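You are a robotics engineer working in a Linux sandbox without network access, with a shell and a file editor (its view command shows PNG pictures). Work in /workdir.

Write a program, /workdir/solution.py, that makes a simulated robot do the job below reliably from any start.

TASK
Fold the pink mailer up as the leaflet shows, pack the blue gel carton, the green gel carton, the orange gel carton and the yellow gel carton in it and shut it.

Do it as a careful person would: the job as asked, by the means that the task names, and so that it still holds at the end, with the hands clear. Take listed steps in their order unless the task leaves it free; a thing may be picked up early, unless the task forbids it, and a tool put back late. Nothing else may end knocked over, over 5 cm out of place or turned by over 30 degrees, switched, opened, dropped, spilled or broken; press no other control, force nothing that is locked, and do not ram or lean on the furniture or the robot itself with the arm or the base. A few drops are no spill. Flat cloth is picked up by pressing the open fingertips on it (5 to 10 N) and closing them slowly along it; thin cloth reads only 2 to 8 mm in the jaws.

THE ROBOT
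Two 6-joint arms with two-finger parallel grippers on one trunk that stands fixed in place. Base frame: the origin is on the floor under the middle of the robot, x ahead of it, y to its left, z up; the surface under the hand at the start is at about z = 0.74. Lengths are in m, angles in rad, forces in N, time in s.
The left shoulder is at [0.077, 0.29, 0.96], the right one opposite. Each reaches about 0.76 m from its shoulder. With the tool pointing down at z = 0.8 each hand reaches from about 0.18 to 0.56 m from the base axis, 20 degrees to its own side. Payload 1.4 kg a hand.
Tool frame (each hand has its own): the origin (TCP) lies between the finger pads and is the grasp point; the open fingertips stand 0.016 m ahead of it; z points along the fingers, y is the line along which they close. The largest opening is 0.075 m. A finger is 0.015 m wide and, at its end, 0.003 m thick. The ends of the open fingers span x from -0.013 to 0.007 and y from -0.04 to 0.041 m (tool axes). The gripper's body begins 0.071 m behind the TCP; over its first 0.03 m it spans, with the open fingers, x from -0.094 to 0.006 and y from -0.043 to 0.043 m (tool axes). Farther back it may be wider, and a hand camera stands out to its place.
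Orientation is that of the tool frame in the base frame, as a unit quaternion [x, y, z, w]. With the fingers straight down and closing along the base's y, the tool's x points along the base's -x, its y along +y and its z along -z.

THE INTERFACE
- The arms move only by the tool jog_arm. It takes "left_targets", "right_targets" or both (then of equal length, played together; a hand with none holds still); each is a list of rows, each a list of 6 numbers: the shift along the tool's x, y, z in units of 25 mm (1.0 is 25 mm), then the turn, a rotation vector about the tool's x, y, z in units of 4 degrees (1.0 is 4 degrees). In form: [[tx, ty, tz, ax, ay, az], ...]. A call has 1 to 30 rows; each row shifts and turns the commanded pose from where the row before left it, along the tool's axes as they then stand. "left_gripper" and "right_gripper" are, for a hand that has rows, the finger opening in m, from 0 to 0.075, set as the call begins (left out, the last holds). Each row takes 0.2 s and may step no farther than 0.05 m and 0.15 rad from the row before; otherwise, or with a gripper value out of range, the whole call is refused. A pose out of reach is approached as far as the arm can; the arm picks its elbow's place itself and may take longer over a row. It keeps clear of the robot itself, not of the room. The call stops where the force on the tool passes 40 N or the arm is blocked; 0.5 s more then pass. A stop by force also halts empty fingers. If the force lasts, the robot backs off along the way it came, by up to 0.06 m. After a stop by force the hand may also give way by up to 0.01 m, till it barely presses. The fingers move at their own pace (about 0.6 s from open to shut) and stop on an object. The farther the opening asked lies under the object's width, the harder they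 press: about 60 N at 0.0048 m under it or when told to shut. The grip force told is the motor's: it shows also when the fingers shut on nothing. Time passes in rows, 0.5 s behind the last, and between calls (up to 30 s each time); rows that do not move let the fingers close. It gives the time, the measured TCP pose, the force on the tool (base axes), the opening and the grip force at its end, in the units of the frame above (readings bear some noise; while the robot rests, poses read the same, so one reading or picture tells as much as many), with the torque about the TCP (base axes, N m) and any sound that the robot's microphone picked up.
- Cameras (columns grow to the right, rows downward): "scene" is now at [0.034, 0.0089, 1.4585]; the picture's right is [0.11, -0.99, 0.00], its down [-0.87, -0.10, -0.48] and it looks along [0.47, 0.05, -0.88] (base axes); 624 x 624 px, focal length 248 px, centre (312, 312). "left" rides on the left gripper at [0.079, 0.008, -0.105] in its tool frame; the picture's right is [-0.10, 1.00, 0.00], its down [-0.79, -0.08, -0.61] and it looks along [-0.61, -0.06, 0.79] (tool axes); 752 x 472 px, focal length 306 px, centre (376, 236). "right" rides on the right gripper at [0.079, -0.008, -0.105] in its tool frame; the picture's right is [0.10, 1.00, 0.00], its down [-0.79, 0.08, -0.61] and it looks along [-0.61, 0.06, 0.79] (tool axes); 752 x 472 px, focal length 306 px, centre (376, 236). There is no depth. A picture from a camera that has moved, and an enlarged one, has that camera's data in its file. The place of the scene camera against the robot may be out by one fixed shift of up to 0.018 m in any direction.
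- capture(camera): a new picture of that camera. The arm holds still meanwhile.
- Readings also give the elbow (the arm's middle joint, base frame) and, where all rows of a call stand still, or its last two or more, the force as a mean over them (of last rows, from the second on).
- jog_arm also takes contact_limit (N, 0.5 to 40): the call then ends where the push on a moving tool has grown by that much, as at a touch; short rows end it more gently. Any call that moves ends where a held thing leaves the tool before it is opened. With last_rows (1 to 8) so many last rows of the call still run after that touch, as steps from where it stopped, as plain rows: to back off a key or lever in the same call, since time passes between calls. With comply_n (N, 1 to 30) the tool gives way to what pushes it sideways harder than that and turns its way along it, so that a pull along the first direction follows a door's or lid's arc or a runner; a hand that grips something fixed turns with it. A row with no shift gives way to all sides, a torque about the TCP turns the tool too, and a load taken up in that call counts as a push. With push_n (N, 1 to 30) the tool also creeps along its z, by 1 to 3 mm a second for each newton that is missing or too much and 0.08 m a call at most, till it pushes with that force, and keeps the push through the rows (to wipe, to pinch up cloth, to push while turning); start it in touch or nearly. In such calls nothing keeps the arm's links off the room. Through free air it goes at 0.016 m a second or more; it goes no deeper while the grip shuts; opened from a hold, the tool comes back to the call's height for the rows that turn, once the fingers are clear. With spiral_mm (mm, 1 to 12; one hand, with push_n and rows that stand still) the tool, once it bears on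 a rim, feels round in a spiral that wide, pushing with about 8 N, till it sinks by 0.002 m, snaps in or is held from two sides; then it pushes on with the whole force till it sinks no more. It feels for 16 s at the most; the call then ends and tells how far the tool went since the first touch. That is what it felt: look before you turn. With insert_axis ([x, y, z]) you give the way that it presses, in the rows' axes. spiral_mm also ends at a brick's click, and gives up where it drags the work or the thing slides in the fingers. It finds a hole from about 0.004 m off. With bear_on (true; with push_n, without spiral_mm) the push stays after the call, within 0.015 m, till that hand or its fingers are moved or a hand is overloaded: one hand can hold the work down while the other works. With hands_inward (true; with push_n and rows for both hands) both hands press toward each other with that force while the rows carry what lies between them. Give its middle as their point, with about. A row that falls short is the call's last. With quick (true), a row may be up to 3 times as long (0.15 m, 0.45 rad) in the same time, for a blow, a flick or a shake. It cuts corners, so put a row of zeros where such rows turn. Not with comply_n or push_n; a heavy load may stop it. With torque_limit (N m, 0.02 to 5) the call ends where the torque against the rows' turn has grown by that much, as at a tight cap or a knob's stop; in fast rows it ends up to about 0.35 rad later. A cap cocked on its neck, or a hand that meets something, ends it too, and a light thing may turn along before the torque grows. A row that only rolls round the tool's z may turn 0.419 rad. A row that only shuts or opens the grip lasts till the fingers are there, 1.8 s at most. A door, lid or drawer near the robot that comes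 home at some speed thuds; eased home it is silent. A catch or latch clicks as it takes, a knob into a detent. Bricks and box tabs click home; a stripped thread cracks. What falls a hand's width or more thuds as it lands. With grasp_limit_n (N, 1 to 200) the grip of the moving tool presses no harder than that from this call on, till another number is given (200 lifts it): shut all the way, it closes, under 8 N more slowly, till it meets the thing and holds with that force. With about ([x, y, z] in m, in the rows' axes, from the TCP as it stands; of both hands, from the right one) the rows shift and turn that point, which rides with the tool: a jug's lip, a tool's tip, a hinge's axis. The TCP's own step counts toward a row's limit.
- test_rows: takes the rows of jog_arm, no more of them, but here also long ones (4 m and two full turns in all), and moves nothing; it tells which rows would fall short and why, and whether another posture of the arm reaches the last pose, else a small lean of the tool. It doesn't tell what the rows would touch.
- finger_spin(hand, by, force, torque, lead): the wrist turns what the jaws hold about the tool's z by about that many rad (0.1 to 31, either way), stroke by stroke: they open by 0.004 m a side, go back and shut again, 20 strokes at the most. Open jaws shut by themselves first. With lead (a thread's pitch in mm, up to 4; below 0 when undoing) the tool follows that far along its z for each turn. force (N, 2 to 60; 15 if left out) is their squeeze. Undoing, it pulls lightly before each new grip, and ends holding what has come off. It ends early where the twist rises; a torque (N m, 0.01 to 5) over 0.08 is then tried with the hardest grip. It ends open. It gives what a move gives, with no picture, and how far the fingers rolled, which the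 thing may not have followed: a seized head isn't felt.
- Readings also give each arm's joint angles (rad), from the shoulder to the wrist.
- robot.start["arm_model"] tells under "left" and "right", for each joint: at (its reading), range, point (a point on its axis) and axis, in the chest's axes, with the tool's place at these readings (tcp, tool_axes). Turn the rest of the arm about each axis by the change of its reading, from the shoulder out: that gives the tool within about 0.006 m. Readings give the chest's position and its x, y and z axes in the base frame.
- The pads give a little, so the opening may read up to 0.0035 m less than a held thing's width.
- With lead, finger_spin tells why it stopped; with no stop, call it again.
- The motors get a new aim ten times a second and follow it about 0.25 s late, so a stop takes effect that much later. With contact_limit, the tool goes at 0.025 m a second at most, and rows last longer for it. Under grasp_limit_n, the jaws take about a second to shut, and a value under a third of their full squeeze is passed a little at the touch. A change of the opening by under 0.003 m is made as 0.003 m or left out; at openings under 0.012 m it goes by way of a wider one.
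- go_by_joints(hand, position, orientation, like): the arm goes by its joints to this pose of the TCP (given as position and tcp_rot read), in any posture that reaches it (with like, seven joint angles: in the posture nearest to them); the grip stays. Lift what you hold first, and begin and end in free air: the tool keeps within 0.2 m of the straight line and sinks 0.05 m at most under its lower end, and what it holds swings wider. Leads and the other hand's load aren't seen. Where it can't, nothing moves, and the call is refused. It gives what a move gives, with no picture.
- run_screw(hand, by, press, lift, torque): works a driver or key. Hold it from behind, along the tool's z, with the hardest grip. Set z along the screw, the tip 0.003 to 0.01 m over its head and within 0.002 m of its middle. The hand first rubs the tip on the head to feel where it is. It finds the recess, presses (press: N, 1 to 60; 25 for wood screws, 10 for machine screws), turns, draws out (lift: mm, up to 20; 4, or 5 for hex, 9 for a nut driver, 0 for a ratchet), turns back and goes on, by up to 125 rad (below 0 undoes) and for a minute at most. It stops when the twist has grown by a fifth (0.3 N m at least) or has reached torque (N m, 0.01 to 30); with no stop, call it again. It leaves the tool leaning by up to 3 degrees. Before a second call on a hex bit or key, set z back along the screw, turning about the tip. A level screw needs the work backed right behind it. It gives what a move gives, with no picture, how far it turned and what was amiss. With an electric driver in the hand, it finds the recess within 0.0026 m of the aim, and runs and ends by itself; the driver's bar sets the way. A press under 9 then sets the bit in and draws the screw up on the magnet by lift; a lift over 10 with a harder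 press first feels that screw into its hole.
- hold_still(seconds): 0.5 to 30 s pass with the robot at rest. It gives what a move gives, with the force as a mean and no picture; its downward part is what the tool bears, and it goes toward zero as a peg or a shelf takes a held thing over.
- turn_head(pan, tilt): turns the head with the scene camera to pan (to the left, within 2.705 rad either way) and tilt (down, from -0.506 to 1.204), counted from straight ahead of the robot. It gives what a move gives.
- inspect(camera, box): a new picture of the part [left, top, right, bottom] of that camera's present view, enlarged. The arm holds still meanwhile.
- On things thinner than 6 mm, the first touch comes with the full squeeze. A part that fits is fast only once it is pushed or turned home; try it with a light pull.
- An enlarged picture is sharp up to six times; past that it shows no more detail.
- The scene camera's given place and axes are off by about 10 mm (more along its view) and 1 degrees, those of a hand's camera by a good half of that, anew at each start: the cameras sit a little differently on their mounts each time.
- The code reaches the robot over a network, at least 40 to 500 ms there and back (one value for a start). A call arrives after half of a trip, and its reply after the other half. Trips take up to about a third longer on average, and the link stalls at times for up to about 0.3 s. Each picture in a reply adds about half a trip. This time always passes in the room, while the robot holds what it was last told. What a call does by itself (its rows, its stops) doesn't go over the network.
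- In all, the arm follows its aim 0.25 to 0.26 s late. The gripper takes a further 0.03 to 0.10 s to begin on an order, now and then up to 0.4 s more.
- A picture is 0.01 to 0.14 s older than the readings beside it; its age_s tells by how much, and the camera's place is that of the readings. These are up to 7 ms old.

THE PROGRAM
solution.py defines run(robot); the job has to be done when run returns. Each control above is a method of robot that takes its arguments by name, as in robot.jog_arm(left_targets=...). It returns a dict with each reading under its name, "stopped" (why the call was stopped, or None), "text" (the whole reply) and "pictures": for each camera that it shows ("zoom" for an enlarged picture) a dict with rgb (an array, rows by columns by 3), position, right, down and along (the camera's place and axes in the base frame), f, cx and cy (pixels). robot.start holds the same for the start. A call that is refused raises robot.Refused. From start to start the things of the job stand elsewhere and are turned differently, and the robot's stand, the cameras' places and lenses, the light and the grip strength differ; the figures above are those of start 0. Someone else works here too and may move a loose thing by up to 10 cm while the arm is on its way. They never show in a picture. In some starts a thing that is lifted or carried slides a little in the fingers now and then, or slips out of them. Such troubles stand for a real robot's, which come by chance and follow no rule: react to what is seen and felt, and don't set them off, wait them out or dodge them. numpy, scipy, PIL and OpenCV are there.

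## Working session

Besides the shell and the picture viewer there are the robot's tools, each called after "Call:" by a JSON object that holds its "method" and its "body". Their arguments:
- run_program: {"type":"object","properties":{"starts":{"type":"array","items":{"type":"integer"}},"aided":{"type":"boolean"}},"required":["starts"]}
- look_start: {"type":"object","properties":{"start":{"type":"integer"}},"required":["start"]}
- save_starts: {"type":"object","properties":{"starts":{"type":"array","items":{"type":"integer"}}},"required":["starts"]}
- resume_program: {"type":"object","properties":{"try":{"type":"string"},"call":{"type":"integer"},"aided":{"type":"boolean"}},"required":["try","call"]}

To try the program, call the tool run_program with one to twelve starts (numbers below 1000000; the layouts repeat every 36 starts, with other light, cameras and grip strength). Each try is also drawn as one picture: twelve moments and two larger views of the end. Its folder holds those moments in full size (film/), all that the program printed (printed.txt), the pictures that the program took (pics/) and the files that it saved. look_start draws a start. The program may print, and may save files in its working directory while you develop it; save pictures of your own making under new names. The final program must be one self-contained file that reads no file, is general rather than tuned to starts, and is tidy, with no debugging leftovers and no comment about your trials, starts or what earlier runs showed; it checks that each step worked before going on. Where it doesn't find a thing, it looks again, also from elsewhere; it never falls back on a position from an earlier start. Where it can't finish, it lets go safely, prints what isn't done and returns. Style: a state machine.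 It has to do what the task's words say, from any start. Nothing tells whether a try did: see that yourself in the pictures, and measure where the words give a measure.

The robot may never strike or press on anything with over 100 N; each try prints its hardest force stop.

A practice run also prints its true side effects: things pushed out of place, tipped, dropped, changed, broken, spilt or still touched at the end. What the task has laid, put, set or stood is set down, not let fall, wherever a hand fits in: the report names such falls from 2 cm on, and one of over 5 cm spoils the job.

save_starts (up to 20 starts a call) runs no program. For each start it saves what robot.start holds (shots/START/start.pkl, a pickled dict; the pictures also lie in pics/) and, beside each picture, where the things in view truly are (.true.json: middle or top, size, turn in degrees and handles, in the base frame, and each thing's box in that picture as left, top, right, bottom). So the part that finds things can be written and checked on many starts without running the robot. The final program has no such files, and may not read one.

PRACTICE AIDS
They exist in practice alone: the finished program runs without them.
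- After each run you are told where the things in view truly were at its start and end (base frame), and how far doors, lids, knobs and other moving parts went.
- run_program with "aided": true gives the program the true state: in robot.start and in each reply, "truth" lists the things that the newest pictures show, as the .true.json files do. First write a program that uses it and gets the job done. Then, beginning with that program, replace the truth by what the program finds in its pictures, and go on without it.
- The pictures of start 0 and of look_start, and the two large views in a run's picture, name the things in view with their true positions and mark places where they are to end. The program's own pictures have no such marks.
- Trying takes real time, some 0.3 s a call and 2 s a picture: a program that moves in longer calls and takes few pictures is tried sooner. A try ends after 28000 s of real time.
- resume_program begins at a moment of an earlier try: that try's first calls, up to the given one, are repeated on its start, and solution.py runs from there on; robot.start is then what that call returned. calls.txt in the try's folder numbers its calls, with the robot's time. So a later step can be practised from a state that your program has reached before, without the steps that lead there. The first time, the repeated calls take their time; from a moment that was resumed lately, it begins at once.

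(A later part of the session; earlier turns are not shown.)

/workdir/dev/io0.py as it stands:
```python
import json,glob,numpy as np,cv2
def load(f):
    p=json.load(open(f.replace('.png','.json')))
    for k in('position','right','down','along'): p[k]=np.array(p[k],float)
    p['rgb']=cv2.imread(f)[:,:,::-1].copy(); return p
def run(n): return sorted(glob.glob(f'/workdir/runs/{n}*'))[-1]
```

```bash
cd /workdir && cat src/70_job.py && cat exp/lab.py && cat dev/ds.py
```

```text
# ---------------------------------------------------------------- the job

MOST_TRIES, MOST_TROUBLES, MOST_DRAGS = 5, 25, 7
HEAD_PANS = [0.0, 0.2, -0.2, 0.5, -0.5]


class Job:
    """The state machine. Each state does a piece of the job, looks at what came of it and gives the next state."""

    def __init__(self, robot):
        self.robot, self.body = robot, Body(robot)
        self.eyes, self.hands, self.calibration = Eyes(self.body), Hands(self.body), Calibration(self.body.arms)
        self.tries, self.drags, self.seated, self.packed, self.changing = Counter(), 0, set(), [], {}
        self.hands.mailer, self.wary, self.mapped, self.upset = Mailer.lying(400, 0, 0), True, False, False

    @property
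    def mailer(self):
        return self.hands.mailer

    @property
    def table(self):
        return self.hands.table

    @property
    def degrees(self):
        return {name: angle / DEG for name, angle in self.mailer.angles.items()}

    def run(self):
        state, troubles = self.look_round, 0
        while state:
            try:
                self.recover()
                state = state()
            except (Trouble, self.robot.Refused) as trouble:
                troubles += 1
                print(f'Trouble in {state.__name__}: {trouble}')
                self.upset = True
                if isinstance(trouble, Impasse) or troubles > MOST_TROUBLES:
                    return self.give_up(state)
        print('Done: the mailer is folded, packed and shut.')

    # ---- the states

    def look_round(self):
        """Find the flat mailer and the cartons, and map the table."""
        self.count('look round')
        for arm in self.body.arms:
            self.body.anchor(arm, arm.reading)
            self.hands.go(arm, np.r_[arm.aim[0], PARKED[1:]])
            self.hands.park(arm)
        self.eyes.aim_head(HEAD_PANS[self.tries['look round'] - 1])
        self.hands.mailer = search_mailer(self.eyes.wide(), self.mailer, np.arange(0, 360, 4) * DEG)
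        self.fit_scene_camera(self.eyes.close(corners_of(self.mailer), 45), 1.0)
        self.eyes.wood['scene'] = wood_colour([self.eyes.last.seen_from(*self.eyes.camera)], self.mailer)
        self.map_table()
        return self.calibrate

    def calibrate(self):
        """Let each hand's camera see the flat mailer, first where it lies and then where the work is to begin."""
        self.count('calibrate')
        first, shots = not self.calibration.guesses, []
        for arm in self.body.arms:
            arm.opening = 0.0
            scene = Scene(self.mailer, self.table, self.body.other(arm).balls())
            for q in survey_postures(scene, arm, self.mailer.point('base', EDGE_POINT[EDGE_IS_CUT][::2]), 5 if first else 8):
                self.hands.go(arm, q, 40.0)
                view = self.eyes.hand(arm)
                shots.append((arm, arm.reading, view))
            self.hands.park(arm)
        view = self.eyes.close(corners_of(self.mailer), 45)
        self.check_unmoved(view)
        aims = [arm.as_read(arm.aim) for arm in self.body.arms]
        self.hands.mailer = self.calibration.add(self.mailer, shots)
        for arm, aim in zip(self.body.arms, aims):
            arm.aim = arm.true(aim)
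            views = [view.seen_from(*arm.camera(arm.true(reading))) for own, reading, view in shots if own is arm]
            self.eyes.wood[arm.name] = wood_colour(views, self.mailer)
        self.fit_scene_camera(view, 1e-3)
        self.map_table()
        self.note_calibration()  #DBG
        if first:
            return self.bring_in
        return self.fold_walls if self.calibration.good_shots() >= 6 else self.calibrate

    def bring_in(self):
        """Slide the flat mailer to where its front wall can be folded."""
        flat, raised = self.mailer.angles, {**self.mailer.angles, **Step('pry front').outcome()}
        pry, fold = Step('pry front').choices(flat), Step('fold front').choices(raised)

        def cost_at(mailer):
            cost = plan_cost(best_plans(pry, mailer, self.table))
            return cost if cost > POOR_PLAN else max(cost, plan_cost(best_plans(fold, mailer.folded(raised), self.table)))

        remote = pose_distance(pose_of(self.mailer), HOME) > 220 and not self.drags
        return self.bring_in if self.improve_place(cost_at, cost_at(self.mailer) + remote, GOOD_PLAN) else self.calibrate

    def fold_walls(self):
        return self.fold_walls if self.fold(wall_steps(self.degrees, self.tries)) else self.fold_sides

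    def fold_sides(self):
        return self.fold_sides if self.fold(side_steps(self.degrees, self.tries, self.seated)) else self.fold_lid

    def fold_lid(self):
        return self.fold_lid if self.fold(lid_steps(self.degrees, self.tries)) else self.pack

    def pack(self):
        """Pack one more carton, or bring one within reach."""
        self.find_cartons()
        if not self.table.cartons:
            return self.close

        def cost_at(mailer):
            return packing_cost(mailer, self.table, len(self.packed))

        if self.improve_place(cost_at, cost_at(self.mailer), 0.5, 30):
            return self.pack
        for last in (False, False, True):
            kind, colour, plan = carton_plan(self.mailer, self.table, len(self.packed))
            self.note_plan(f'{kind} {colour}', [plan])  #DBG
            if self.carton_lies_still(self.hands.approach(plan), colour) or last:
                break
            self.hands.clear()
        self.count(f'{kind} the {colour} carton')
        self.check_unmoved()
        self.move_carton(kind, colour, plan)
        self.drags = 0
        self.look()
        return self.pack

    def close(self):
        """Shut the lid, and see that it stays shut."""
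        slope = 180 - self.degrees['back'] - self.degrees['lid']
        if slope < 5:
            self.body.wait(10)
            self.look()
            return None if 180 - self.degrees['back'] - self.degrees['lid'] < 5 else self.close
        self.fold([Step('shut' if slope < 16 else 'close')])
        return self.close

    # ---- acting

    def count(self, act):
        self.tries[act] += 1
        if self.tries[act] > MOST_TRIES:
            raise Impasse(f'{act} did not work')

    def fold(self, steps):
        """Do one of some steps, or slide the mailer to where one can be done; tells whether there was any."""
        if not steps:
            return False
        options = {step: step.choices(self.mailer.angles) for step in steps}
        step, plans = min(((step, best_plans(options[step], self.mailer, self.table)) for step in steps), key=lambda each: plan_cost(each[1]))

        def cost_at(mailer):
            return plan_cost(best_plans([choice for each in steps[:2] for choice in options[each]], mailer, self.table))

        if not self.improve_place(cost_at, plan_cost(plans), GOOD_PLAN * len(plans or [1])):
            if not plans:
                raise Impasse(f'no way to {step}')
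            self.note_plan(step, plans)  #DBG
            self.hands.approach(plans[-1])
            self.check_unmoved()
            self.count(step)
            self.drags, self.changing = 0, step.outcome()
            clicked = self.hands.work(self.action(step.kind), *plans)
            self.look()
            if clicked:
                self.seated.add(step.side)
        return True

    def action(self, kind):
        hands = self.hands
        if kind == 'curl side':
            return lambda plan: hands.overfold(plan, 35)
        return {'pry front': hands.pry, 'pry ear': hands.pry, 'pry side': hands.pry, 'fold front': hands.overfold,
                'raise back': hands.overfold, 'fold back': hands.overfold, 'fold tuck': hands.overfold,
                'roll first side': hands.roll, 'roll side': hands.roll, 'seat side': hands.roll,
                'close': hands.close}.get(kind, hands.stroke)

    def move_carton(self, kind, colour, plan):
        """Draw a carton along or carry it, and note where it should then be."""
        cartons = self.table.cartons
        self.table.cartons = {other: snug(block) for other, block in cartons.items() if other != colour}
        try:
            {'rake': self.hands.rake, 'pull': self.hands.drag}.get(kind, lambda plan: self.hands.carry(plan, self.unmoved))(plan)
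            if kind == 'pack':
                self.packed.append(colour)
                del cartons[colour]
            else:
                cartons[colour] = plan.track.facts['goal']
        finally:
            self.table.cartons = cartons

    def improve_place(self, cost_at, cost, good, most=80):
        """Slide the mailer toward a better place unless it lies well enough; tells whether it was moved."""
        if cost <= good * (1 + self.drags / 2) or self.drags >= MOST_DRAGS:
            return False
        route = Route(self.mailer, self.table, not self.packed)
        cell, least = route.find_place(cost_at, most)
        if not least < cost - 0.15:
            return False
        self.drags += 1
        plan, end = route.drag(cell)
        self.note_plan('drag to %s' % (pose_of(end) / (1, 1, DEG) + (0, 0, 90)).round(), [plan])  #DBG
        self.hands.approach(plan)
        self.check_unmoved()
        self.hands.drag(plan, end)
        self.look()
        return True

    def recover(self):
        if self.upset:
            self.hands.let_go()
            if self.mapped:
                self.look()
            self.upset = False

    def give_up(self, state):
        with contextlib.suppress(Trouble, self.robot.Refused):
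            self.hands.let_go()
            self.hands.clear()
        loose = [colour for colour in COLOURS if colour not in self.packed]
        print(f"Not done: stopped in {state.__name__}; the mailer is not shut; cartons not packed: {', '.join(loose) or 'none'}.")

    # ---- looking

    def fit_scene_camera(self, view, loose):
        self.hands.mailer, view, _, (good, bad) = fit_camera(self.mailer, view, (15, DEG), FAR_REACHES, loose)
        if good < 3 * bad or good < 100:
            raise Trouble('the flat mailer was not found')
        self.eyes.camera = view.place, view.axes

    def map_table(self):
        self.find_cartons()
        self.table.tray = tray_under(self.table.cartons.values())
        self.table.survey(self.eyes.last, self.eyes.wood['scene'], self.mailer)
        self.mapped = True

    def look(self):
        """Take the hands away and see how the mailer is now."""
        self.hands.clear()
        self.hands.mailer, self.changing = self.follow(), {}

    def unmoved(self, view=None):
        good, bad = agreement(self.mailer, view or self.eyes.close(corners_of(self.mailer), 30))
        self.note_check(good, bad)  #DBG
        wary, self.wary = self.wary, bad < 1.5 * good + 15
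        return self.wary or not wary

    def check_unmoved(self, view=None):
        if not self.unmoved(view):
            raise Trouble('the mailer has been moved')

    def carton_lies_still(self, arm, colour):
        """See from nearby whether a carton lies where it was thought to; if it doesn't, find where it is."""
        known, found = self.table.cartons[colour], self.carton_in(self.eyes.hand(arm), arm.name, colour)
        self.note_carton(known, found, colour)  #DBG
        if not found:
            self.hands.clear()
            self.find_cartons(colour)
            return False
        along, across, _ = abs((found.middle - known.middle) @ known.axes)
        if along < 12 and across < 5 and abs(np.sin(found.heading - known.heading)) < 0.17:
            return True
        self.table.cartons[colour] = found
        return False

    def find_cartons(self, doubted=None):
        """See which cartons are packed and where the others lie. One that the lid hides stays where it was last seen."""
        wide, spots, seen = self.eyes.wide(), {}, {}
        for colour in COLOURS:
            pixels = colour_patch(wide, self.eyes.wood['scene'], colour)
            if pixels is not None and len(pixels):
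                spots[colour] = wide.on_level(wide.place + wide.rays(np.median(pixels, axis=0)), TABLE + 30)
        while spots:
            first = next(iter(spots.values()))
            group = [colour for colour, spot in spots.items() if np.linalg.norm(spot - first) < 260]
            view = self.eyes.close([spots.pop(colour) for colour in group], 75)
            seen.update({colour: self.carton_in(view, 'scene', colour) for colour in group})
        cartons = {**{colour: packed_carton(self.mailer, place) for place, colour in enumerate(self.packed)}, **self.table.cartons}
        for colour in COLOURS:
            known, found = cartons.get(colour), seen.get(colour)
            hidden = known and colour != doubted and visible_share(wide, self.mailer, known) < 0.55
            if not hidden or found and np.linalg.norm(found.middle - known.middle) > 45:
                cartons[colour] = found or self.search_carton(colour, known)
        self.packed = []
        for place in range(len(COLOURS)):
            here = [colour for colour, carton in cartons.items() if lies_at(self.mailer, carton, place)]
            if not here:
                break
            self.packed.append(here[0])
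            del cartons[here[0]]
        self.table.cartons = cartons

    def search_carton(self, colour, known):
        """Look with the hands' cameras round the place where a carton was last seen."""
        self.count('finding the cartons')
        for arm in sorted(self.body.arms, key=lambda arm: -arm.side * known.middle[1]) if known else ():
            scene, found = Scene(self.mailer, self.table, self.body.other(arm).balls()), None
            for q in survey_postures(scene, arm, known.middle + np.pad(90 * COMPASS, ((0, 0), (0, 1))), 4):
                if not found:
                    self.hands.go(arm, q, 40.0)
                    found = self.carton_in(self.eyes.hand(arm), arm.name, colour)
            self.hands.park(arm)
            if found:
                return found
        raise Trouble(f'the {colour} carton is not in sight')

    def carton_in(self, view, camera, colour):
        """A carton in a view, on the level of whatever it lies on; or None."""
        level, wood = TABLE + TRAY[2], self.eyes.wood.get(camera, self.eyes.wood['scene'])
        for _ in range(2):
            carton, tried = find_carton(view, wood, colour, level, self.mailer), level
            if carton and self.table.tray and self.table.tray.room(np.r_[carton.middle[:2], TABLE, 0]) > 1:
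                level = TABLE + BOARD * (self.mailer.distance('base', np.r_[carton.middle[:2], TABLE][None])[0] < 5)
            if level == tried:
                break
        return carton


def packed_carton(mailer, place):
    return Block(mailer.point('base', (CARTON_PLACES[place][0], 0, (BOARD + CARTON[2]) / 2)), CARTON, mailer.heading + np.pi / 2)


def lies_at(mailer, carton, place):
    u, v, _ = (carton.middle - mailer.place) @ mailer.axes
    return abs(u - 1.05 * CARTON_PLACES[place][0]) < 17 and abs(v) < 28 and abs(np.cos(carton.heading - mailer.heading)) < 0.3


def run(robot):
    Job(robot).run()
import pickle,time,traceback
np.set_printoptions(suppress=True,precision=1,linewidth=200)
TRUE_NAMES={'front':'front wall','back':'back wall','tuck':'tuck flap'}
def true_name(n):
    n=TRUE_NAMES.get(n,n).replace('outer','outer wall').replace('inner','inner wall').replace(' top',' wall top').replace(' wing',' lid wing')
    return 'pink mailer '+n
def true_angles(truth):
    T={t['name']:t for t in truth}; ang={n:T[true_name(n)]['now']*DEG for n in PANELS if 'now' in T.get(true_name(n),{})}
    return ang,T
def short(k): return k.replace('left ','L').replace('right ','R').replace(' ear','E').replace('front','F').replace('back','B').replace('outer','o').replace('inner','i').replace('top','t').replace('wing','w')
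def fmt(a): return ' '.join('%s=%.0f'%(short(k),v/DEG) for k,v in a.items())
class Tap:
    def __init__(s,r): s.r=r; s.start=r.start; s.calls=0; s.last=r.start; s.Refused=r.Refused; s.moved=0; s.t=0; s.truth={t['name']:t for t in r.start.get('truth',[])}; s.when={}; s.pics=[]
    def __getattr__(s,k):
        f=getattr(s.r,k)
        def g(**kw):
            s.calls+=1; s.last=f(**kw); s.t=s.last.get('t',s.t)
            if 'left_position' in s.last: s.moved=s.calls
            for t in s.last.get('truth',[]): s.truth[t['name']]=t; s.when[t['name']]=s.calls
            if k in('capture','inspect'): s.pics=s.pics[-5:]+list(s.last['pictures'].values())
            if s.last.get('heard'): LOG('   SOUND',s.last['heard'])
            if s.last.get('stopped'): LOG('   STOP',s.last['stopped'][:200])
            return s.last
        return g
NOTES=[]
def LOG(*a): NOTES.append(' '.join(map(str,a)))
RESUME=None; STOP_AT=None; USE_TRUTH=True
class Lab(Job):
    def __init__(s,robot):
        robot=Tap(robot); s.meta=[]; s.line=''; s.shown={}; saved=None; s.off=np.zeros(2)
        if RESUME:
            saved=pickle.load(open('/workdir/runs/%s/meta.pkl'%RESUME[0],'rb')); robot.start={**saved['start'],**robot.start,'pictures':saved['start']['pictures']}
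        Job.__init__(s,robot); s.hands.note=s.note; s.start={k:v for k,v in robot.start.items()}
        if saved:
            m=[x for x in saved['looks'] if x['call']==RESUME[1]][0]; robot.calls=RESUME[1]
            for arm,(o,mt) in zip(s.body.arms,m['arms']): arm.offsets,arm.mount=o,mt; s.body.anchor(arm,arm.reading)
            s.eyes.camera,s.eyes.wood,s.seated,s.packed,s.off=m['camera'],m['wood'],set(m['seated']),m['packed'],m['off']
            s.tries=Counter({(Step(*k) if isinstance(k,tuple) else k):v for k,v in m['tries']}); s.hands.mailer=Mailer.lying(*m['prior']); s.changing=m['changing']
            t=s.table; t.tray=Block(*saved['tray']); t.inside=saved['inside']; t.field=np.repeat(saved['field'],2,0); s.mapped=True
            t.cartons={c:Block(p,CARTON,h) for c,(p,h) in zip(m.get('colours',COLOURS),m['cartons'])}
            def look_round():
                s.look(); s.find_cartons(); return getattr(s,RESUME[2] if len(RESUME)>2 else m['state'])
            s.look_round=look_round
        for name in('bring_in','fold_walls','fold_sides','fold_lid','pack','close'):
            def wrap(f=getattr(s,name),name=name):
                def g():
                    s.state=name
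                    if name==STOP_AT: raise Impasse('stop')
                    return f()
                g.__name__=name; return g
            setattr(s,name,wrap())
        s.state='calibrate'
        if saved:
            for n,a in m['true'].items(): robot.truth.setdefault(true_name(n),dict(name=true_name(n),now=a/DEG))
    def note(s,tag,arm,pic=False):
        r=s.body.reply; tr=(s.robot.capture(camera='scene') if pic and 'truth' in r and DETAIL else r).get('truth',[]); ang,T=true_angles(tr)
        t,R=tool_pose(arm.aim,arm.side); A=about(2,s.mailer.heading); f=lambda v:' '.join('%.0f'%x for x in v@A)
        ch={k:v for k,v in ang.items() if abs(v-s.shown.get(k,0))>1*DEG}; s.shown.update(ch)
        mv=f(np.r_[np.array(T['pink mailer']['centre'][:2])*1000+s.off-s.mailer.place[:2],0])[:-2]+' %.0f'%((T['pink mailer']['yaw']-s.mailer.heading/DEG+180)%360-180) if 'pink mailer' in T else ''
        LOG(f' {tag:8s}{arm.name[0]} c{s.robot.calls} gap {arm.gap:.1f} lag',f(arm.point()-t-R@TIP),'rot',f(turn_vector(arm.pose[1]@R.T)/DEG),'F',f(np.linalg.lstsq(spot_rates(arm.q,arm.side,TIP)/(STICTION*STIFFNESS)[:,None],(arm.command-arm.reading)/STICTION,rcond=None)[0]),'|',fmt(ch),'| mv',mv,s.tabs(ang) if tag[:4] in('seat','sque') else '')
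    def dump(s): open('notes.txt','w').write('\n'.join(NOTES)+'\n')
    def tabs(s,a):
        out=''
        for n in('left ','right '):
            o,t,i=(a.get(n+k,np.nan) for k in('outer','top','inner'))
            if o>1.3: out+=' u%.2f h%.2f'%(108.3-(63*np.sin(o-np.pi/2)+6.8*np.sin(o+t-np.pi/2)+64*np.sin(o+t+i-np.pi/2)),63*np.sin(o)+6.8*np.sin(o+t)+64*np.sin(o+t+i))
        return out
    def note_plan(s,step,plans):
        s.line='%s %s %.1f'%(step,''.join('LR'[p.side<0] for p in plans),plan_cost(plans)); LOG('==',s.line,'t%.0f'%s.robot.t)
        for p in plans:
            t,R=tool_pose(p.q[2],p.side); LOG('   tip',(t+R@TIP-s.mailer.place)@s.mailer.axes,'z',R[:,2]@s.mailer.axes*10,'x',R[:,0]@s.mailer.axes*10)
    def note_check(s,good,bad): LOG('   check',good,bad)
    def note_carton(s,carton,found,colour):
        T=s.robot.truth.get(colour+' gel carton'); d=lambda p,h:'%s %.0f'%(((p-carton.middle)@carton.axes)[:2],((h-carton.heading)/DEG+90)%180-90)
        LOG('   carton',carton.middle,'hand',found and d(found.middle,found.heading),'true',T and d(np.array(T['centre'])*1000+np.r_[s.off,0],T['yaw']*DEG))
    def note_calibration(s):
        cal=s.calibration; res=[]
        for i,(pv,ax,w) in cal.fits.items():
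            arm,rd,_,k=cal.shots[i]; cam=arm.camera(arm.true(rd)); m=cal.mailers[k]
            res.append(np.r_[arm.side,pivot_of(*cam)-m.point('base',pv),turn_vector(cam[1]@(m.axes@ax).T)/DEG])
        res=np.array(res); T={t['name']:t for t in s.robot.last.get('truth',[])+s.start.get('truth',[])[:0]}
        tr={t['name']:t for t in s.robot.capture(camera='scene').get('truth',[])} if 'truth' in s.robot.last else {}
        if tr: s.off=s.mailer.place[:2]-np.array(tr['pink mailer']['centre'][:2])*1000
        LOG('CAL',len(cal.fits),'/',len(cal.shots),'off',s.off,[np.sqrt(np.mean(np.square(res[res[:,0]==k,1:]),0)).round(1).tolist() for k in(1,-1)],'camshift',s.eyes.camera[0]-camera_of(s.robot.last['pictures']['scene' if 'scene' in s.robot.last['pictures'] else 'zoom'])[0])
        for a in s.body.arms: LOG('   ',a.offsets/DEG,a.mount[0])
        if tr: LOG('   cartons',[(b.middle[:2]-np.array(tr[c+' gel carton']['centre'][:2])*1000).round().tolist() for c,b in s.table.cartons.items() if c+' gel carton' in tr])
    def follow(s):
        m=s.mailer; t=s.table
        meta=dict(call=s.robot.moved,state=s.state,arms=[(a.offsets,a.mount) for a in s.body.arms],camera=s.eyes.camera,wood=dict(s.eyes.wood),seated=list(s.seated),packed=list(s.packed),off=s.off,
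            tries=[(tuple(k) if isinstance(k,tuple) else k,v) for k,v in s.tries.items()],prior=(*m.place[:2],m.heading,dict(m.angles)),changing=dict(s.changing),hidden=s.eyes.hidden(),line=s.line,
            before=getattr(s,'before',dict(m.angles)),cartons=[(b.middle,b.heading) for b in t.cartons.values()],colours=list(t.cartons))
        s.meta.append(meta); s.robot.pics=[]
        if USE_TRUTH:
            wide=s.eyes.wide(); meta['wide']=s.robot.calls; tr=list(s.robot.truth.values()); ang,T=true_angles(tr); m=m.folded({**s.changing,**ang})
            c=np.array(T['pink mailer']['centre'][:2])*1000+s.off; true=Mailer.lying(*c,T['pink mailer']['yaw']*DEG,m.angles)
            view=s.eyes.close(corners_of(true),30); meta['zoom']=s.robot.calls
            x,_,counts=fit_edges(lambda x:(shifted(true,x),[view]),(3,3,DEG),(5,3,3)); new=shifted(true,x)
            new=new.folded({k:0.0 for k,v in new.angles.items() if abs(v)<1.5*DEG}); extra='fit %s %d/%d'%(x/(1,1,DEG),*counts)
        else:
            new=Job.follow(s); meta['zoom']=s.robot.calls; ang,T=true_angles(s.robot.truth.values()); extra='%.2f'%getattr(s,'trust',0)
            if ang:
                extra+=' ERR '+fmt({k:new.angles[k]-v for k,v in ang.items() if abs(new.angles[k]-v)>3.5*DEG})
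                if 'pink mailer' in T: extra+=' pos %s'%(new.place[:2]-np.array(T['pink mailer']['centre'][:2])*1000-s.off).round()
        meta['pics']=[{**p,'rgb':cv2.imencode('.png',np.asarray(p['rgb'],'u1'))[1].tobytes()} for p in s.robot.pics]; s.dump()
        meta.update(true=ang,when={n:s.robot.when.get(true_name(n),0) for n in ang},pose=T.get('pink mailer'),result=(*new.place[:2],new.heading,dict(new.angles)))
        ch={k:v for k,v in new.angles.items() if abs(v-meta['before'][k])>2.5*DEG or k in s.changing}; s.before=dict(new.angles); s.shown=dict(new.angles)
        LOG('## c%d'%meta['call'],s.line,'->',fmt(ch),'| (%.0f,%.0f,%.0f)'%(*new.place[:2],pose_of(new)[2]/DEG+90),'moved %.0f'%np.linalg.norm(new.place-s.mailer.place),extra); s.line='(look)'
        return new
DETAIL=True
_print=print
def print(*a):
    LOG('!!',*a)
    if not a[0].startswith('Trouble'): _print(*a)
def run(robot):
    t0=time.process_time(); lab=Lab(robot)
    try: lab.run()
    except Exception: print(traceback.format_exc()[-900:])
    import resource
    t=lab.table; _print('t %.0f cpu %.0f mem %.0f'%(lab.robot.t,time.process_time()-t0,resource.getrusage(0).ru_maxrss/1e3)); lab.dump()
    pickle.dump(dict(start=lab.start,looks=lab.meta,tray=t.tray and (t.tray.middle,2*t.tray.half,t.tray.heading),inside=t.inside,field=t.field[::2]),open('meta.pkl','wb'))
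"dataset of looks"
import sys,pickle,glob,os,json,time
sys.path.insert(0,'/workdir/dev')
from core import *
from io0 import load
np.set_printoptions(suppress=True,precision=1,linewidth=200)
def short(k): return k.replace('left ','L').replace('right ','R').replace(' ear','E').replace('front','F').replace('back','B').replace('outer','o').replace('inner','i').replace('top','t').replace('wing','w')
def fmt(a): return ' '.join('%s=%.0f'%(short(k),v/DEG) for k,v in a.items())
def looks(pat):
    for run in sorted(glob.glob('/workdir/runs/%s*'%pat)):
        if not os.path.exists(run+'/meta.pkl'): continue
        M=pickle.load(open(run+'/meta.pkl','rb')); L=M['looks']; last=None
        calls=[int(l.split()[0]) for l in open(run+'/calls.txt') if l.split()[3] in('capture','inspect')]
        fs=sorted((f for f in glob.glob(run+'/pics/*.png') if '/000_' not in f),key=lambda f:int(os.path.basename(f).split('_')[0]))
        files=dict(zip(calls[::-1],fs[::-1]))
        for l in L:
            if l['call']==last or 'result' not in l: continue
            last=l['call']; l['run']=os.path.basename(run).replace('_start','s'); l['M']=M
            l['load']=(lambda l=l:[{**p,'rgb':cv2.imdecode(np.frombuffer(p['rgb'],'u1'),1)} for p in l['pics']]) if 'pics' in l else (lambda l=l:[load(files[l[k]]) for k in('wide','zoom')])
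            yield l
def views(l):
    return [View(p,l['camera'],l['hidden']) for p in l['load']()]
def get(pat,call): return [l for l in looks(pat) if l['call']==call][0]
```

```bash
cd /workdir && cat src/20_card.py src/56_eyes.py && grep -n "\.at(" src/*.py | grep -v "^src/5[023]" ; grep -n map_coordinates src/*.py exp/*.py dev/*.py | head -20
```

```text
# ---------------------------------------------------------------- the mailer
# Its own frame: u to the right, v from the front wall toward the lid, w up from the middle of the board.

BOARD = 2.8
HALF_DEPTH, HALF_WIDTH, WALL = 66.5, 108.3, 63.0
EAR_AT, WING_AT, LID_AT, TUCK_AT, LID_DEPTH = 105.0, 96.6, 129.5, 258.5, 129.0
EAR_SHAPE = [(105, 69.8), (163.5, 69.8), (167.2, 73.3), (167.2, 111.8), (142.2, 125.1), (105, 127.8)]
WING_SHAPE = [(96.6, 131.8), (106.1, 133.8), (115.5, 138.9), (124.8, 147.3), (134.1, 158.4), (143.3, 174.2),
              (150.6, 187.2), (150.6, 233.5), (96.6, 251.9)]
TUCK_SHAPE = [(92.4, 258.5), (92.4, 293), (90, 303.5), (83, 311.5), (71, 315)]
SIDES = {1: 'right', -1: 'left'}


class Panel:
    """A rigid part of the blank: its outline when flat and the crease that joins it to its parent."""

    def __init__(self, parent, hinge, outward, outline):
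        self.parent = parent
        self.hinge = np.array([*hinge, 0.0])
        self.outward = np.array([*outward, 0.0])
        self.axis = np.cross(self.outward, UP)
        outline = np.array(outline, float)
        edges = np.roll(outline, -1, 0) - outline
        if (outline[:, 0] * edges[:, 1] - outline[:, 1] * edges[:, 0]).sum() < 0:
            outline = outline[::-1]
            edges = np.roll(outline, -1, 0) - outline
        self.outline = np.c_[outline, np.zeros(len(outline))]
        self.normals = unit(np.c_[edges[:, 1], -edges[:, 0], np.zeros(len(outline))])
        self.offsets = (self.normals * self.outline).sum(1)
        self.middle = self.outline.mean(0)
        self.radius = np.linalg.norm(self.outline - self.middle, axis=1).max()


def make_panels():
    def rectangle(u0, u1, v0, v1):
        return [(u0, v0), (u1, v0), (u1, v1), (u0, v1)]

    panels = {
        'base': Panel(None, (0, 0), (0, 1), rectangle(-HALF_WIDTH, HALF_WIDTH, -HALF_DEPTH, HALF_DEPTH)),
        'front': Panel('base', (0, -HALF_DEPTH), (0, -1), rectangle(-EAR_AT, EAR_AT, -LID_AT, -HALF_DEPTH)),
        'back': Panel('base', (0, HALF_DEPTH), (0, 1), rectangle(-EAR_AT, EAR_AT, HALF_DEPTH, LID_AT)),
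        'lid': Panel('back', (0, LID_AT), (0, 1), rectangle(-WING_AT, WING_AT, LID_AT, TUCK_AT)),
        'tuck': Panel('lid', (0, TUCK_AT), (0, 1), TUCK_SHAPE + [(-u, v) for u, v in TUCK_SHAPE[::-1]])}
    for side, name in SIDES.items():
        for part, parent, at, shape in (
                ('front ear', 'front', EAR_AT, [(u, -v) for u, v in EAR_SHAPE]),
                ('back ear', 'back', EAR_AT, EAR_SHAPE),
                ('outer', 'base', HALF_WIDTH, rectangle(HALF_WIDTH, 171.3, -68, 68)),
                ('top', name + ' outer', 171.3, rectangle(171.3, 178.1, -64.4, 64.4)),
                ('inner', name + ' top', 178.1, [(178.1, -64.3), (238.9, -60.8), (238.9, 60.8), (178.1, 64.3)]),
                ('wing', 'lid', WING_AT, WING_SHAPE)):
            panels[f'{name} {part}'] = Panel(parent, (side * at, 0), (side, 0), [(side * u, v) for u, v in shape])
    return panels


PANELS = make_panels()


class Mailer:
    """Where the mailer lies and how far each crease is folded."""

    def __init__(self, place, axes, angles=None):
        self.place, self.axes = np.array(place, float), axes
        self.angles = {**dict.fromkeys(PANELS, 0.0), **(angles or {})}
        self.frames = {'base': (self.place, axes)}
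        for name, panel in PANELS.items():
            if panel.parent:
                origin, parent_axes = self.frames[panel.parent]
                own_axes = parent_axes @ about(int(panel.axis[0] == 0), panel.axis.sum() * self.angles[name])
                self.frames[name] = origin + (parent_axes - own_axes) @ panel.hinge, own_axes

    @classmethod
    def lying(cls, x, y, heading, angles=None):
        return cls((x, y, TABLE + BOARD / 2), about(2, heading), angles)

    @property
    def heading(self):
        return np.arctan2(self.axes[1, 0], self.axes[0, 0])

    def folded(self, angles):
        return Mailer(self.place, self.axes, {**self.angles, **angles})

    def point(self, name, flat):
        """Where points of a panel, given as on the flat blank, are now."""
        origin, axes = self.frames[name]
        return origin + np.asarray(flat, float) @ axes.T

    def way(self, name, flat):
        return np.asarray(flat, float) @ self.frames[name][1].T

    def distance(self, name, points):
        """Distance of points from a panel's surface."""
        panel, (origin, axes) = PANELS[name], self.frames[name]
        normals = np.vstack([panel.normals, UP]) @ axes.T
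        offsets = np.append(panel.offsets, 0) + normals @ origin
        values = normals.astype(points.dtype) @ points.T - offsets[:, None].astype(points.dtype)
        return np.hypot(np.maximum(values[:-1].max(0), 0), values[-1]) - BOARD / 2
# ---------------------------------------------------------------- the cameras and their calibration

CALIBRATION_SPREAD = np.r_[[2 * DEG] * 6, [6.0] * 3, [0.6 * DEG] * 3]
ARM_NOISE = np.repeat([0.7, 0.2 * DEG], 3)
FAR_REACHES, NEAR_REACHES = (30, 20, 12, 8, 5, 3, 3), (12, 8, 5, 3, 3)


class Eyes:
    """Takes pictures, and knows where the cameras truly are and how they show the wood."""

    def __init__(self, body):
        self.body, self.robot, self.camera, self.last, self.wood = body, body.robot, None, None, {}
        for arm in body.arms:
            tcp, axes = tool_pose(arm.reading, arm.side)
            place, camera_axes = camera_of(self.robot.start['pictures'][arm.name])
            arm.mount = (place - tcp) @ axes, axes.T @ camera_axes

    def hidden(self, carrier=None):
        balls = [arm.balls() + (0, 0, 0, 10) for arm in self.body.arms if arm is not carrier]
        balls += [placed(arm.load, *arm.pose) + (0, 0, 0, 6) for arm in self.body.arms if arm.load is not None]
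        if carrier:
            balls.append(placed(hand_balls(carrier.gap, FINE_FINGER) + (0, 0, 0, 5), *carrier.pose))
        return np.vstack(balls)

    def aim_head(self, pan):
        self.body.take(self.robot.turn_head(pan=pan, tilt=1.0))
        self.body.wait(1)
        self.camera = None

    def wide(self):
        picture = self.robot.capture(camera='scene')['pictures']['scene']
        self.camera = self.camera or camera_of(picture)
        self.last = View(picture, self.camera, self.hidden())
        return self.last

    def close(self, points, margin):
        """An enlarged picture of some points and what lies within a margin round them."""
        wide = self.last.seen_from(*self.camera)
        pixels = wide.pixels(np.reshape(points, (-1, 1, 3)) + margin * np.vstack([np.eye(2, 3), -np.eye(2, 3)])).reshape(-1, 2)
        full = min(wide.open.shape)
        size = int(np.clip(np.ptp(pixels, axis=0).max(), full / 6, full))
        left, top = np.clip((pixels.min(0) + pixels.max(0) - size) / 2, 0, full - size).astype(int).tolist()
        picture = self.robot.inspect(camera='scene', box=[left, top, left + size, top + size])['pictures']['zoom']
        return View(picture, self.camera, self.hidden())

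    def hand(self, arm):
        self.body.wait(0.5)
        return View(self.robot.capture(camera=arm.name)['pictures'][arm.name], arm.camera(arm.q), self.hidden(arm))


def survey_postures(scene, arm, points, count):
    """Postures over the middle of the table, as unlike each other as can be, in which the hand's camera sees some points."""
    random = np.random.default_rng(count)
    q = arm.posture(random.uniform((250, -200, TABLE + 95), (560, 380, TABLE + 190), (6000, 3)), random.choice(GRID, 6000))
    q = q[joint_room(q) > 0.15]
    places, axes = arm.camera(q)
    local = (points - places[:, None]) @ axes
    seen = (abs(local[..., :2]) < local[..., 2:] * (1.1, 0.7)).all(-1) & ((local[..., 1] < 0) | (abs(local[..., 0]) > 0.6 * local[..., 2]))
    worth = seen * (places[:, 2:] - TABLE) / np.maximum(np.linalg.norm(local, axis=-1), 280) ** 3
    q = q[np.argsort(-worth.sum(1))[:len(q) // 5]]
    q = q[scene.room(q, arm.side, 0.0, 45.0) >= 45][:150]
    if len(q) < count:
        raise Trouble('no room to look from nearby')
    chosen, scale = [q[0]], np.array([2, 2, 1.5, 1, 1, 0.7])
    while len(chosen) < count:
        chosen.append(q[np.linalg.norm((q[:, None] - chosen) * scale, axis=-1).min(1).argmax()])
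    route = [arm.aim]
    while chosen:
        route.append(chosen.pop(int(np.linalg.norm((chosen - route[-1]) * JOINT_REACH, axis=1).argmin())))
    return route[1:]


class Calibration:
    """Finds the joints' offsets and the mounts of the hand's cameras from pictures of the flat mailer in several places."""

    def __init__(self, arms):
        self.arms, self.mounts = arms, [arm.mount for arm in arms]
        self.guesses, self.mailers, self.shots, self.fits = [], [], [], {}
        self.spread, self.x = np.tile(CALIBRATION_SPREAD, 2), np.zeros(24)

    def adopt(self, x):
        self.x, x = x, x * self.spread
        for arm, (place, axes), own in zip(self.arms, self.mounts, x[:24].reshape(2, 12)):
            arm.offsets, arm.mount = own[:6], (place + own[6:9], turn(own[9:]) @ axes)
        self.mailers = [shifted(guess, own) for guess, own in zip(self.guesses, x[24:].reshape(-1, 3))]

    def measure(self, index, spread, reaches):
        """Find from where, in the mailer's frame, a picture was taken."""
        arm, reading, view, place = self.shots[index]
        mailer = self.mailers[place]
        _, view, covariance, (good, bad) = fit_camera(mailer, view.seen_from(*arm.camera(arm.true(reading))), spread, reaches)
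        self.fits.pop(index, None)
        if good > 50 and good > 3 * bad:
            weight = np.linalg.cholesky(np.linalg.inv(covariance + np.diag(ARM_NOISE ** 2))).T
            self.fits[index] = (pivot_of(view.place, view.axes) - mailer.place) @ mailer.axes, mailer.axes.T @ view.axes, weight

    def misses(self, x):
        self.adopt(x)
        misses = [x]
        for index, (pivot, axes, weight) in self.fits.items():
            arm, reading, _, place = self.shots[index]
            camera, mailer = arm.camera(arm.true(reading)), self.mailers[place]
            misses.append(weight @ np.r_[pivot_of(*camera) - mailer.point('base', pivot), turn_vector(camera[1] @ (mailer.axes @ axes).T)])
        return np.concatenate(misses)

    def add(self, mailer, shots):
        """Take in the shots (arm, reading, view) of the mailer in one more place; gives that place."""
        self.shots += [(*shot, len(self.guesses)) for shot in shots]
        self.guesses.append(mailer)
        self.spread = np.r_[self.spread, 15.0, 15.0, 1.2 * DEG]
        self.adopt(np.r_[self.x, 0, 0, 0])
        for spread, reaches in (((30, 0.08), (40,) + FAR_REACHES), ((12, 0.04), (16,) + NEAR_REACHES), ((12, 0.04), (5, 3, 3))):
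            for index in range(len(self.shots)):
                self.measure(index, spread, reaches)
            self.adopt(least_squares(self.misses, self.x, loss='soft_l1', f_scale=2.0, xtol=1e-3).x)
        return self.mailers[-1]

    def good_shots(self):
        """How many pictures have been of use to the arm that has the fewest."""
        return min(sum(self.shots[index][0] is arm for index in self.fits) for arm in self.arms)
src/54_find_things.py:18:        pixels = pixels[(view.at(view.open, pixels) > 0.99) & (view.at(view.light, pixels) < 5.45)]
src/54_find_things.py:19:        samples.append([view.at(view.red, pixels), view.at(view.blue, pixels)])
src/54_find_things.py:60:        clear = view.at(view.open, view.pixels(corners)) * (card_depth(mailer, view.place, corners - view.place) > 0.995)
src/54_find_things.py:71:    return np.mean(view.at(view.open, view.pixels(points)) * (card_depth(mailer, view.place, points - view.place) > 1))
src/54_find_things.py:151:            behind |= Ground.at(top, foot + (Ground.POINTS - foot) * share)
src/54_find_things.py:153:            going &= Ground.at(taken, foot + (Ground.POINTS - foot) / share)
src/54_find_things.py:165:        return Ground.at(self.inside, points)
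src/00_head.py:12:from scipy.ndimage import gaussian_filter1d, map_coordinates, minimum_filter1d
dev/card0.py:2:from scipy.ndimage import map_coordinates
dev/card0.py:37:        k=map_coordinates(K,[Q[...,1],Q[...,0]],order=1,mode='nearest'); l=map_coordinates(L,[Q[...,1],Q[...,0]],order=1,mode='nearest')
dev/core.py:12:from scipy.ndimage import gaussian_filter1d, map_coordinates, minimum_filter1d
dev/core.py:1453:        return map_coordinates(layer, [pixels[..., 1], pixels[..., 0]], order=1)
dev/fit0.py:3:from scipy.ndimage import map_coordinates
```

```bash
cd /workdir && cat src/54_find_things.py && cat src/38_steps.py && grep -n "STANDING\b\|TIPPING\|^def combinations" src/*.py | head -20; cat dev/ed.py
```

```text
# ---------------------------------------------------------------- finding the cartons and mapping the table

COLOURS = ['blue', 'green', 'orange', 'yellow']
CUBE = np.array([(x, y, z) for x in (-1, 1) for y in (-1, 1) for z in (-1, 1)], float)
COMPASS = np.c_[np.cos(np.arange(40) * np.pi / 20), np.sin(np.arange(40) * np.pi / 20)]
TRAY = np.array([290.0, 130.0, 8.0])


def box_corners(block):
    return block.middle + (CUBE * block.half) @ block.axes.T


def wood_colour(views, mailer):
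    """The red and the blue of the table round the flat mailer, as one camera shows them."""
    ring, samples = mailer.point('base', (EDGE_POINT + 20 * EDGE_NORMAL)[EDGE_IS_CUT]), []
    for view in views:
        pixels = view.pixels(ring)
        pixels = pixels[(view.at(view.open, pixels) > 0.99) & (view.at(view.light, pixels) < 5.45)]
        samples.append([view.at(view.red, pixels), view.at(view.blue, pixels)])
    return np.median(np.hstack(samples + [[[0.2] * 9, [-0.33] * 9]]), axis=1)


def colour_mask(view, wood, colour):
    red, blue = view.red - wood[0], view.blue - wood[1]
    return (view.open > 0) & {'blue': (red < -0.5) & (blue > 0.4),
                              'green': (red < -0.55) & (blue < -0.1),
                              'orange': (red > 0.12) & (blue < -0.1) & (red - blue > 0.34),
                              'yellow': (red > -0.42) & (red < -0.03) & (blue < -0.32)}[colour]


def colour_patch(view, wood, colour):
    """The pixels of a colour that lie together as those of one carton do, or None."""
    mask = colour_mask(view, wood, colour)
    pixels = np.argwhere(mask)[:, ::-1].astype(float)
    places = view.on_level(view.place + view.rays(pixels), TABLE + 30)
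    scale = np.linalg.norm(places - view.place, axis=1) / view.focal
    solid = grown(mask, -1)[mask] * (scale < 1500 / view.focal) * scale ** 2
    if solid.sum() < 40:
        return None
    tries = places[solid > 0][::1 + np.count_nonzero(solid) // 60]
    middle = max(tries, key=lambda place: solid @ (np.linalg.norm(places - place, axis=1) < 50))
    parts = cv2.connectedComponents(grown(mask, 1).astype('u1'))[1][mask]
    near = np.linalg.norm(places - middle, axis=1) < 95
    return pixels[near & (np.bincount(parts, near * scale ** 2)[parts] > 15)]


def find_carton(view, wood, colour, level, mailer):
    """A carton that lies on some level, fitted to the hull of its colour; or None."""
    pixels = colour_patch(view, wood, colour)
    if pixels is None or len(pixels) < 8:
        return None
    extents, height = (pixels @ COMPASS.T).max(0) + 0.3, level + CARTON[2] / 2
    middle = view.on_level(view.place + view.rays((pixels.min(0) + pixels.max(0)) / 2), height)
    scale = np.linalg.norm(middle - view.place) / view.focal

    def misses(x):
        corners = np.array([x[0], x[1], height]) + (CUBE * CARTON / 2) @ about(2, x[2] / 40).T
        reach = view.pixels(corners) @ COMPASS.T
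        short = (reach.max(0) - extents) * scale
        clear = view.at(view.open, view.pixels(corners)) * (card_depth(mailer, view.place, corners - view.place) > 0.995)
        return np.where(short > 0, short * (0.1 + 0.6 * clear[reach.argmax(0)]), short)

    best = min((least_squares(misses, [*middle[:2], 40 * heading], loss='cauchy', f_scale=1.5, xtol=1e-4)
                for heading in np.arange(4) * np.pi / 4), key=lambda fit: fit.cost)
    return Block((*best.x[:2], height), CARTON, best.x[2] / 40)


def visible_share(view, mailer, block):
    """How much of a block's top is in sight."""
    points = block.middle + (np.stack(combinations([-0.8, 0, 0.8], [-0.7, 0, 0.7], [1]), 1) * block.half) @ block.axes.T
    return np.mean(view.at(view.open, view.pixels(points)) * (card_depth(mailer, view.place, points - view.place) > 1))


def tray_under(cartons):
    """The board on which the row of cartons lies at first."""
    middles = np.array([carton.middle[:2] for carton in cartons])
    along = np.linalg.svd(middles - middles.mean(0))[2][0]
    return Block((*middles.mean(0), TABLE + TRAY[2] / 2), TRAY, np.arctan2(along[1], along[0]))


class Table:
    """How far the table goes and what stands on it. Whatever hides it is taken to be as high as the view allows."""

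    TOPS, LAYER = [15.0, 40.0, 70.0, 110.0, 160.0, 220.0, 300.0], 6.0

    def __init__(self):
        self.tray, self.cartons = None, {}
        self.inside = np.full(Ground.SHAPE, 1e3)
        self.field = np.full((70,) + Ground.SHAPE, 1e3, 'f2')

    @property
    def blocks(self):
        return [block for block in (self.tray, *self.cartons.values()) if block]

    def holding(self, cartons):
        """The same table with other cartons on it."""
        table = copy.copy(self)
        table.cartons = cartons
        return table

    def survey(self, view, wood, mailer):
        red, blue, light, clear = view.from_above(view.red, view.blue, view.light, view.open)
        card = grown(Ground.fill(view.on_level(corners_of(mailer))), 3)
        known = card | grown(Ground.fill([view.on_level(box_corners(block)) for block in self.blocks]), 3)
        alike = (abs(red - wood[0]) < 0.15) & (abs(blue - wood[1]) < 0.12)
        glaring = (light > 5.35) & (blue < wood[1] + 0.3)
        even = np.hypot(*np.gradient(cv2.GaussianBlur(light, (0, 0), 0.7))) < 0.036
        bare = grown(grown((alike | glaring) & even & (clear > 0.99) | card, -2), 2)
        parts = cv2.connectedComponents(bare.astype('u1'), connectivity=4)[1]
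        bare = grown(parts == np.bincount(parts[card]).argmax(), 2)
        top = Ground.fill([Ground.POINTS[bare & ~grown(card, 2)]]) > 0
        self.inside = self.spread(~top) - self.spread(top)
        walls = self.wall_room(top, bare & grown(np.pad(clear[1:-1, 1:-1] > 0.99, 1), -4))
        bare |= grown(grown(alike, -3), 4)
        heights = self.heights(view, ~grown(grown(bare | known | (clear < 0.99), 3), -3), self.inside > 14)
        levels = np.arange(len(self.field))[:, None, None] * self.LAYER
        self.field[:] = walls
        for low, high in zip([0.0] + self.TOPS, self.TOPS):
            self.field = np.minimum(self.field, np.hypot(self.spread(heights > low), np.maximum(levels - high, 0)).astype('f2'))
        self.dbg = bare, top, heights  #DBG

    @staticmethod
    def wall_room(top, bare):
        """The distance of each cell from those edges of the table that face away from the robot; walls may stand there."""
        rim = top & ~grown(top, -2)
        outline, edges, options = Ground.POINTS[rim], Ground.POINTS[rim & bare], []
        for angle in np.arange(0, 90, 0.5) * DEG:
            normals = about(2, angle + np.arange(4) * np.pi / 2)[:, :, 0]
            offsets = (outline @ normals.T).max(0)
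            options.append((np.exp(-((edges @ normals.T - offsets + 4) / 7) ** 2).sum(), normals, offsets))
        room = np.full(Ground.SHAPE, 1e3)
        for normal, offset in zip(*max(options, key=lambda option: option[0])[1:]):
            if min(offset - arm_base(side) @ normal for side in SIDES) > 300:
                room = np.minimum(room, offset - Ground.POINTS @ normal)
        return room

    @staticmethod
    def spread(mask):
        """The distance of each cell from a mask."""
        return np.minimum(Ground.CELL * cv2.distanceTransform((~mask).astype('u1'), cv2.DIST_L2, 5), 1e3)

    @staticmethod
    def heights(view, taken, top):
        """For each taken cell that lies on or behind the table, the height of the ray that ends where the free ones begin.

        No thing is taken to be over 150 high at its very rim.
        """
        foot, drop = view.place * (1, 1, 0), view.place[2] - TABLE
        heights, behind, going = np.zeros(Ground.SHAPE), top.copy(), taken.copy()
        for share in np.linspace(0.99, 0.55, 45):
            behind |= Ground.at(top, foot + (Ground.POINTS - foot) * share)
            heights[going] = drop * (1 - share)
            going &= Ground.at(taken, foot + (Ground.POINTS - foot) / share)
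        return np.minimum(heights, 150 + 1.5 * Table.spread(~taken)) * behind

    def room(self, balls):
        layer = np.clip((balls[..., 2] - TABLE) / self.LAYER, 0, len(self.field) - 1).astype(int)
        room = self.field[(layer, *Ground.index(balls))] - balls[..., 3]
        for block in self.blocks:
            room = np.minimum(room, block.room(balls))
        return room

    def support(self, points):
        """How far some points lie inside the table's edge."""
        return Ground.at(self.inside, points)
# ---------------------------------------------------------------- the folding steps and their order


def with_holder(track, us, vs, hover=25.0):
    count = len(track.stations)
    shapes = [track.stations[k].mailer for k in (0, count // 3, count // 2, count - 5, count - 1)]
    return track, hold_track(shapes, [(u, v) for u in us for v in vs], hover)


class Step(namedtuple('Step', 'kind side name', defaults=(0, None))):
    """One act of folding, on some side of the mailer or on a named panel."""

    def __str__(self):
        return f"{self.kind} ({self.name or SIDES.get(self.side, 'middle')})"

    def choices(self, angles):
        """The ways to do it: each a track for the working arm and, where the mailer has to be held, one for the other."""
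        kind, side, name = self
        away = [-side * u for u in (70, 45, 20)], [-30, 0, 30]
        if kind == 'pry front':
            return [(pry_track(angles, 'front', 63.0, [-90.0, -60, -30, 30, 60, 90], 45 * DEG), None)]
        if kind == 'fold front':
            return [(front_track(angles, lead * DEG, OVERFOLD), None) for lead in (0, 15, 30, 45)]
        if kind == 'pry ear':
            return [(pry_track({**angles, 'back': 0.0}, name, 62.2, [85.0, 92, 100], 48 * DEG, 12.0), None)]
        if kind == 'raise back':
            return [with_holder(back_track(angles, side, 0.0, 62 * DEG), away[0], [-20, 10], 55.0)]
        if kind == 'fold back':
            return [(back_track(angles, side, lead * DEG, OVERFOLD - DEG), None) for lead in (0, 20)]
        if kind == 'pry side':
            return [(pry_track(angles, name, 60.8, [-12.0, 0, 12], 40 * DEG, 15.0), None),
                    (pry_track(angles, name, 63.6, [-35.0, 35], 40 * DEG, 15.0), None)]
        if kind == 'fold ear':
            return [with_holder(ear_track(angles, name, 150 * DEG), [-70, -35, 0, 35, 70], [-30, 0, 30])]
        if kind == 'lift side':
            return [with_holder(lift_track(angles, side, steepness), *away) for steepness in (1, 0.85)]
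        if kind == 'curl side':
            return [(curl_track(angles, side, 83 * DEG), None)]
        if kind == 'roll first side':
            upright, cinch = {**angles, 'front': 91 * DEG, 'back': 91 * DEG}, cinch_track(angles, -side)
            return [(roll_track(upright, side, steepness), cinch) for steepness in (1, 0.85)]
        if kind == 'roll side':
            return [with_holder(roll_track(angles, side, steepness), *away) for steepness in (1, 0.85)]
        if kind == 'seat side':
            return [with_holder(seat_track(angles, side), *away)]
        if kind == 'fold tuck':
            return [with_holder(tuck_track(angles, 122 * DEG, lean * DEG), [-70, -35, 0, 35, 70], [-35, -10]) for lean in (32, 42)]
        if kind == 'fold wing':
            return [with_holder(wing_track(angles, side, 148 * DEG), [-35 * side, 0, 35 * side, 70 * side], [-30, 0, 30])]
        return [(closing_track(angles) if kind == 'close' else shut_track(angles), None)]

    def outcome(self):
        """The angles that it is meant to leave."""
        kind, side, name = self
        outer, top, inner = flap_names(side or 1)
        seated = {outer: 90, top: 82, inner: 98, 'front': 89, 'back': 89}
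        degrees = {'pry front': {'front': 23}, 'fold front': {'front': 82}, 'pry ear': {name: 24},
                   'raise back': {name: 30, 'back': 32}, 'fold back': {name: 4, 'back': 80}, 'pry side': {name: 19},
                   'fold ear': {name: 89}, 'lift side': {outer: 51, inner: 19}, 'curl side': {outer: 45, top: 47, inner: 15},
                   'roll first side': seated, 'roll side': seated, 'seat side': seated,
                   'fold tuck': {'tuck': 66, 'lid': -16},
                   'fold wing': {name: 89}, 'close': {'lid': 90, 'tuck': 90}, 'shut': {'lid': 90, 'tuck': 90}}[kind]
        return {panel: angle * DEG for panel, angle in degrees.items()}


def wall_steps(degrees, tries):
    if degrees['front'] < 72 - 5 * tries[Step('fold front')]:
        return [Step('pry front' if degrees['front'] < 13 else 'fold front')]
    ears = [(side, ear_names(side)[1]) for side in SIDES]
    if degrees['back'] < 72 - 5 * sum(tries[Step('fold back', *ear)] for ear in ears):
        if degrees['back'] > TIPPING / DEG:
            return [Step('fold back', *ear) for ear in ears]
        return [Step('raise back', *ear) for ear in ears if degrees[ear[1]] > 13] or [Step('pry ear', *ear) for ear in ears]
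    return []


def side_steps(degrees, tries, seated):
    flat = [side for side in SIDES if degrees[flap_names(side)[0]] < 25 and side not in seated]
    pries = [Step('pry side', side, flap_names(side)[2]) for side in flat if sum(map(degrees.get, flap_names(side))) < 12]
    ears = [[step for step in (Step('fold ear', side, ear_names(side)[wall]) for side in flat)
             if degrees[step.name] < 84 - 4 * tries[step]] for wall in (1, 0)]
    begun = []
    for side in set(SIDES) - set(flat) - seated:
        outer, top, _ = map(degrees.get, flap_names(side))
        if outer < 80:
            begun.append(Step('curl side' if top < 30 else 'roll side' if seated else 'roll first side', side))
        elif not tries[Step('seat side', side)]:
            begun.append(Step('seat side', side))
    return begun or pries or ears[0] + ears[1] or [Step('lift side', side) for side in flat[:1]]


def lid_steps(degrees, tries):
    if degrees['tuck'] < 50 - 8 * tries[Step('fold tuck')]:
        return [Step('fold tuck')]
    wings = [Step('fold wing', side, f'{name} wing') for side, name in SIDES.items()]
    return [step for step in wings if degrees[step.name] < 84 - 4 * tries[step]]
src/37_moves.py:3:OVERFOLD, STANDING = 140 * DEG, 60 * DEG
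src/37_moves.py:4:TIPPING = 24 * DEG  # while the back wall is folded less than this, the lid may outweigh the base and tip it up
src/37_moves.py:17:def combinations(*choices):
src/38_steps.py:71:        if degrees['back'] > TIPPING / DEG:
src/53_follow.py:94:    if guesses[0].doubt() > 0.2 and min(before['back'], expected['back']) < STANDING and max(before['back'], expected['back']) > 0:
src/53_follow.py:95:        guesses.append(Guess(view, pose, before, {**expected, 'back': TIPPING / 2}, fixed, True).improve())
src/58_planner.py:41:    origins, axes = frames_of(at_origin({**mailer.angles, 'back': mailer.angles['back'] * (mailer.angles['back'] > TIPPING)}))
src/58_planner.py:71:        self.pinches = mailer.angles['front'] > STANDING
def sub(p,*pairs):
    p='/workdir/'+p; s=open(p).read()
    for a,b in zip(pairs[::2],pairs[1::2]):
        assert a in s,(p,a); s=s.replace(a,b)
    open(p,'w').write(s)
def cut(p,a,b,new=''):
    p='/workdir/'+p; s=open(p).read(); i=s.index(a); j=s.index(b,i) if b else len(s); open(p,'w').write(s[:i]+new+s[j:])
```

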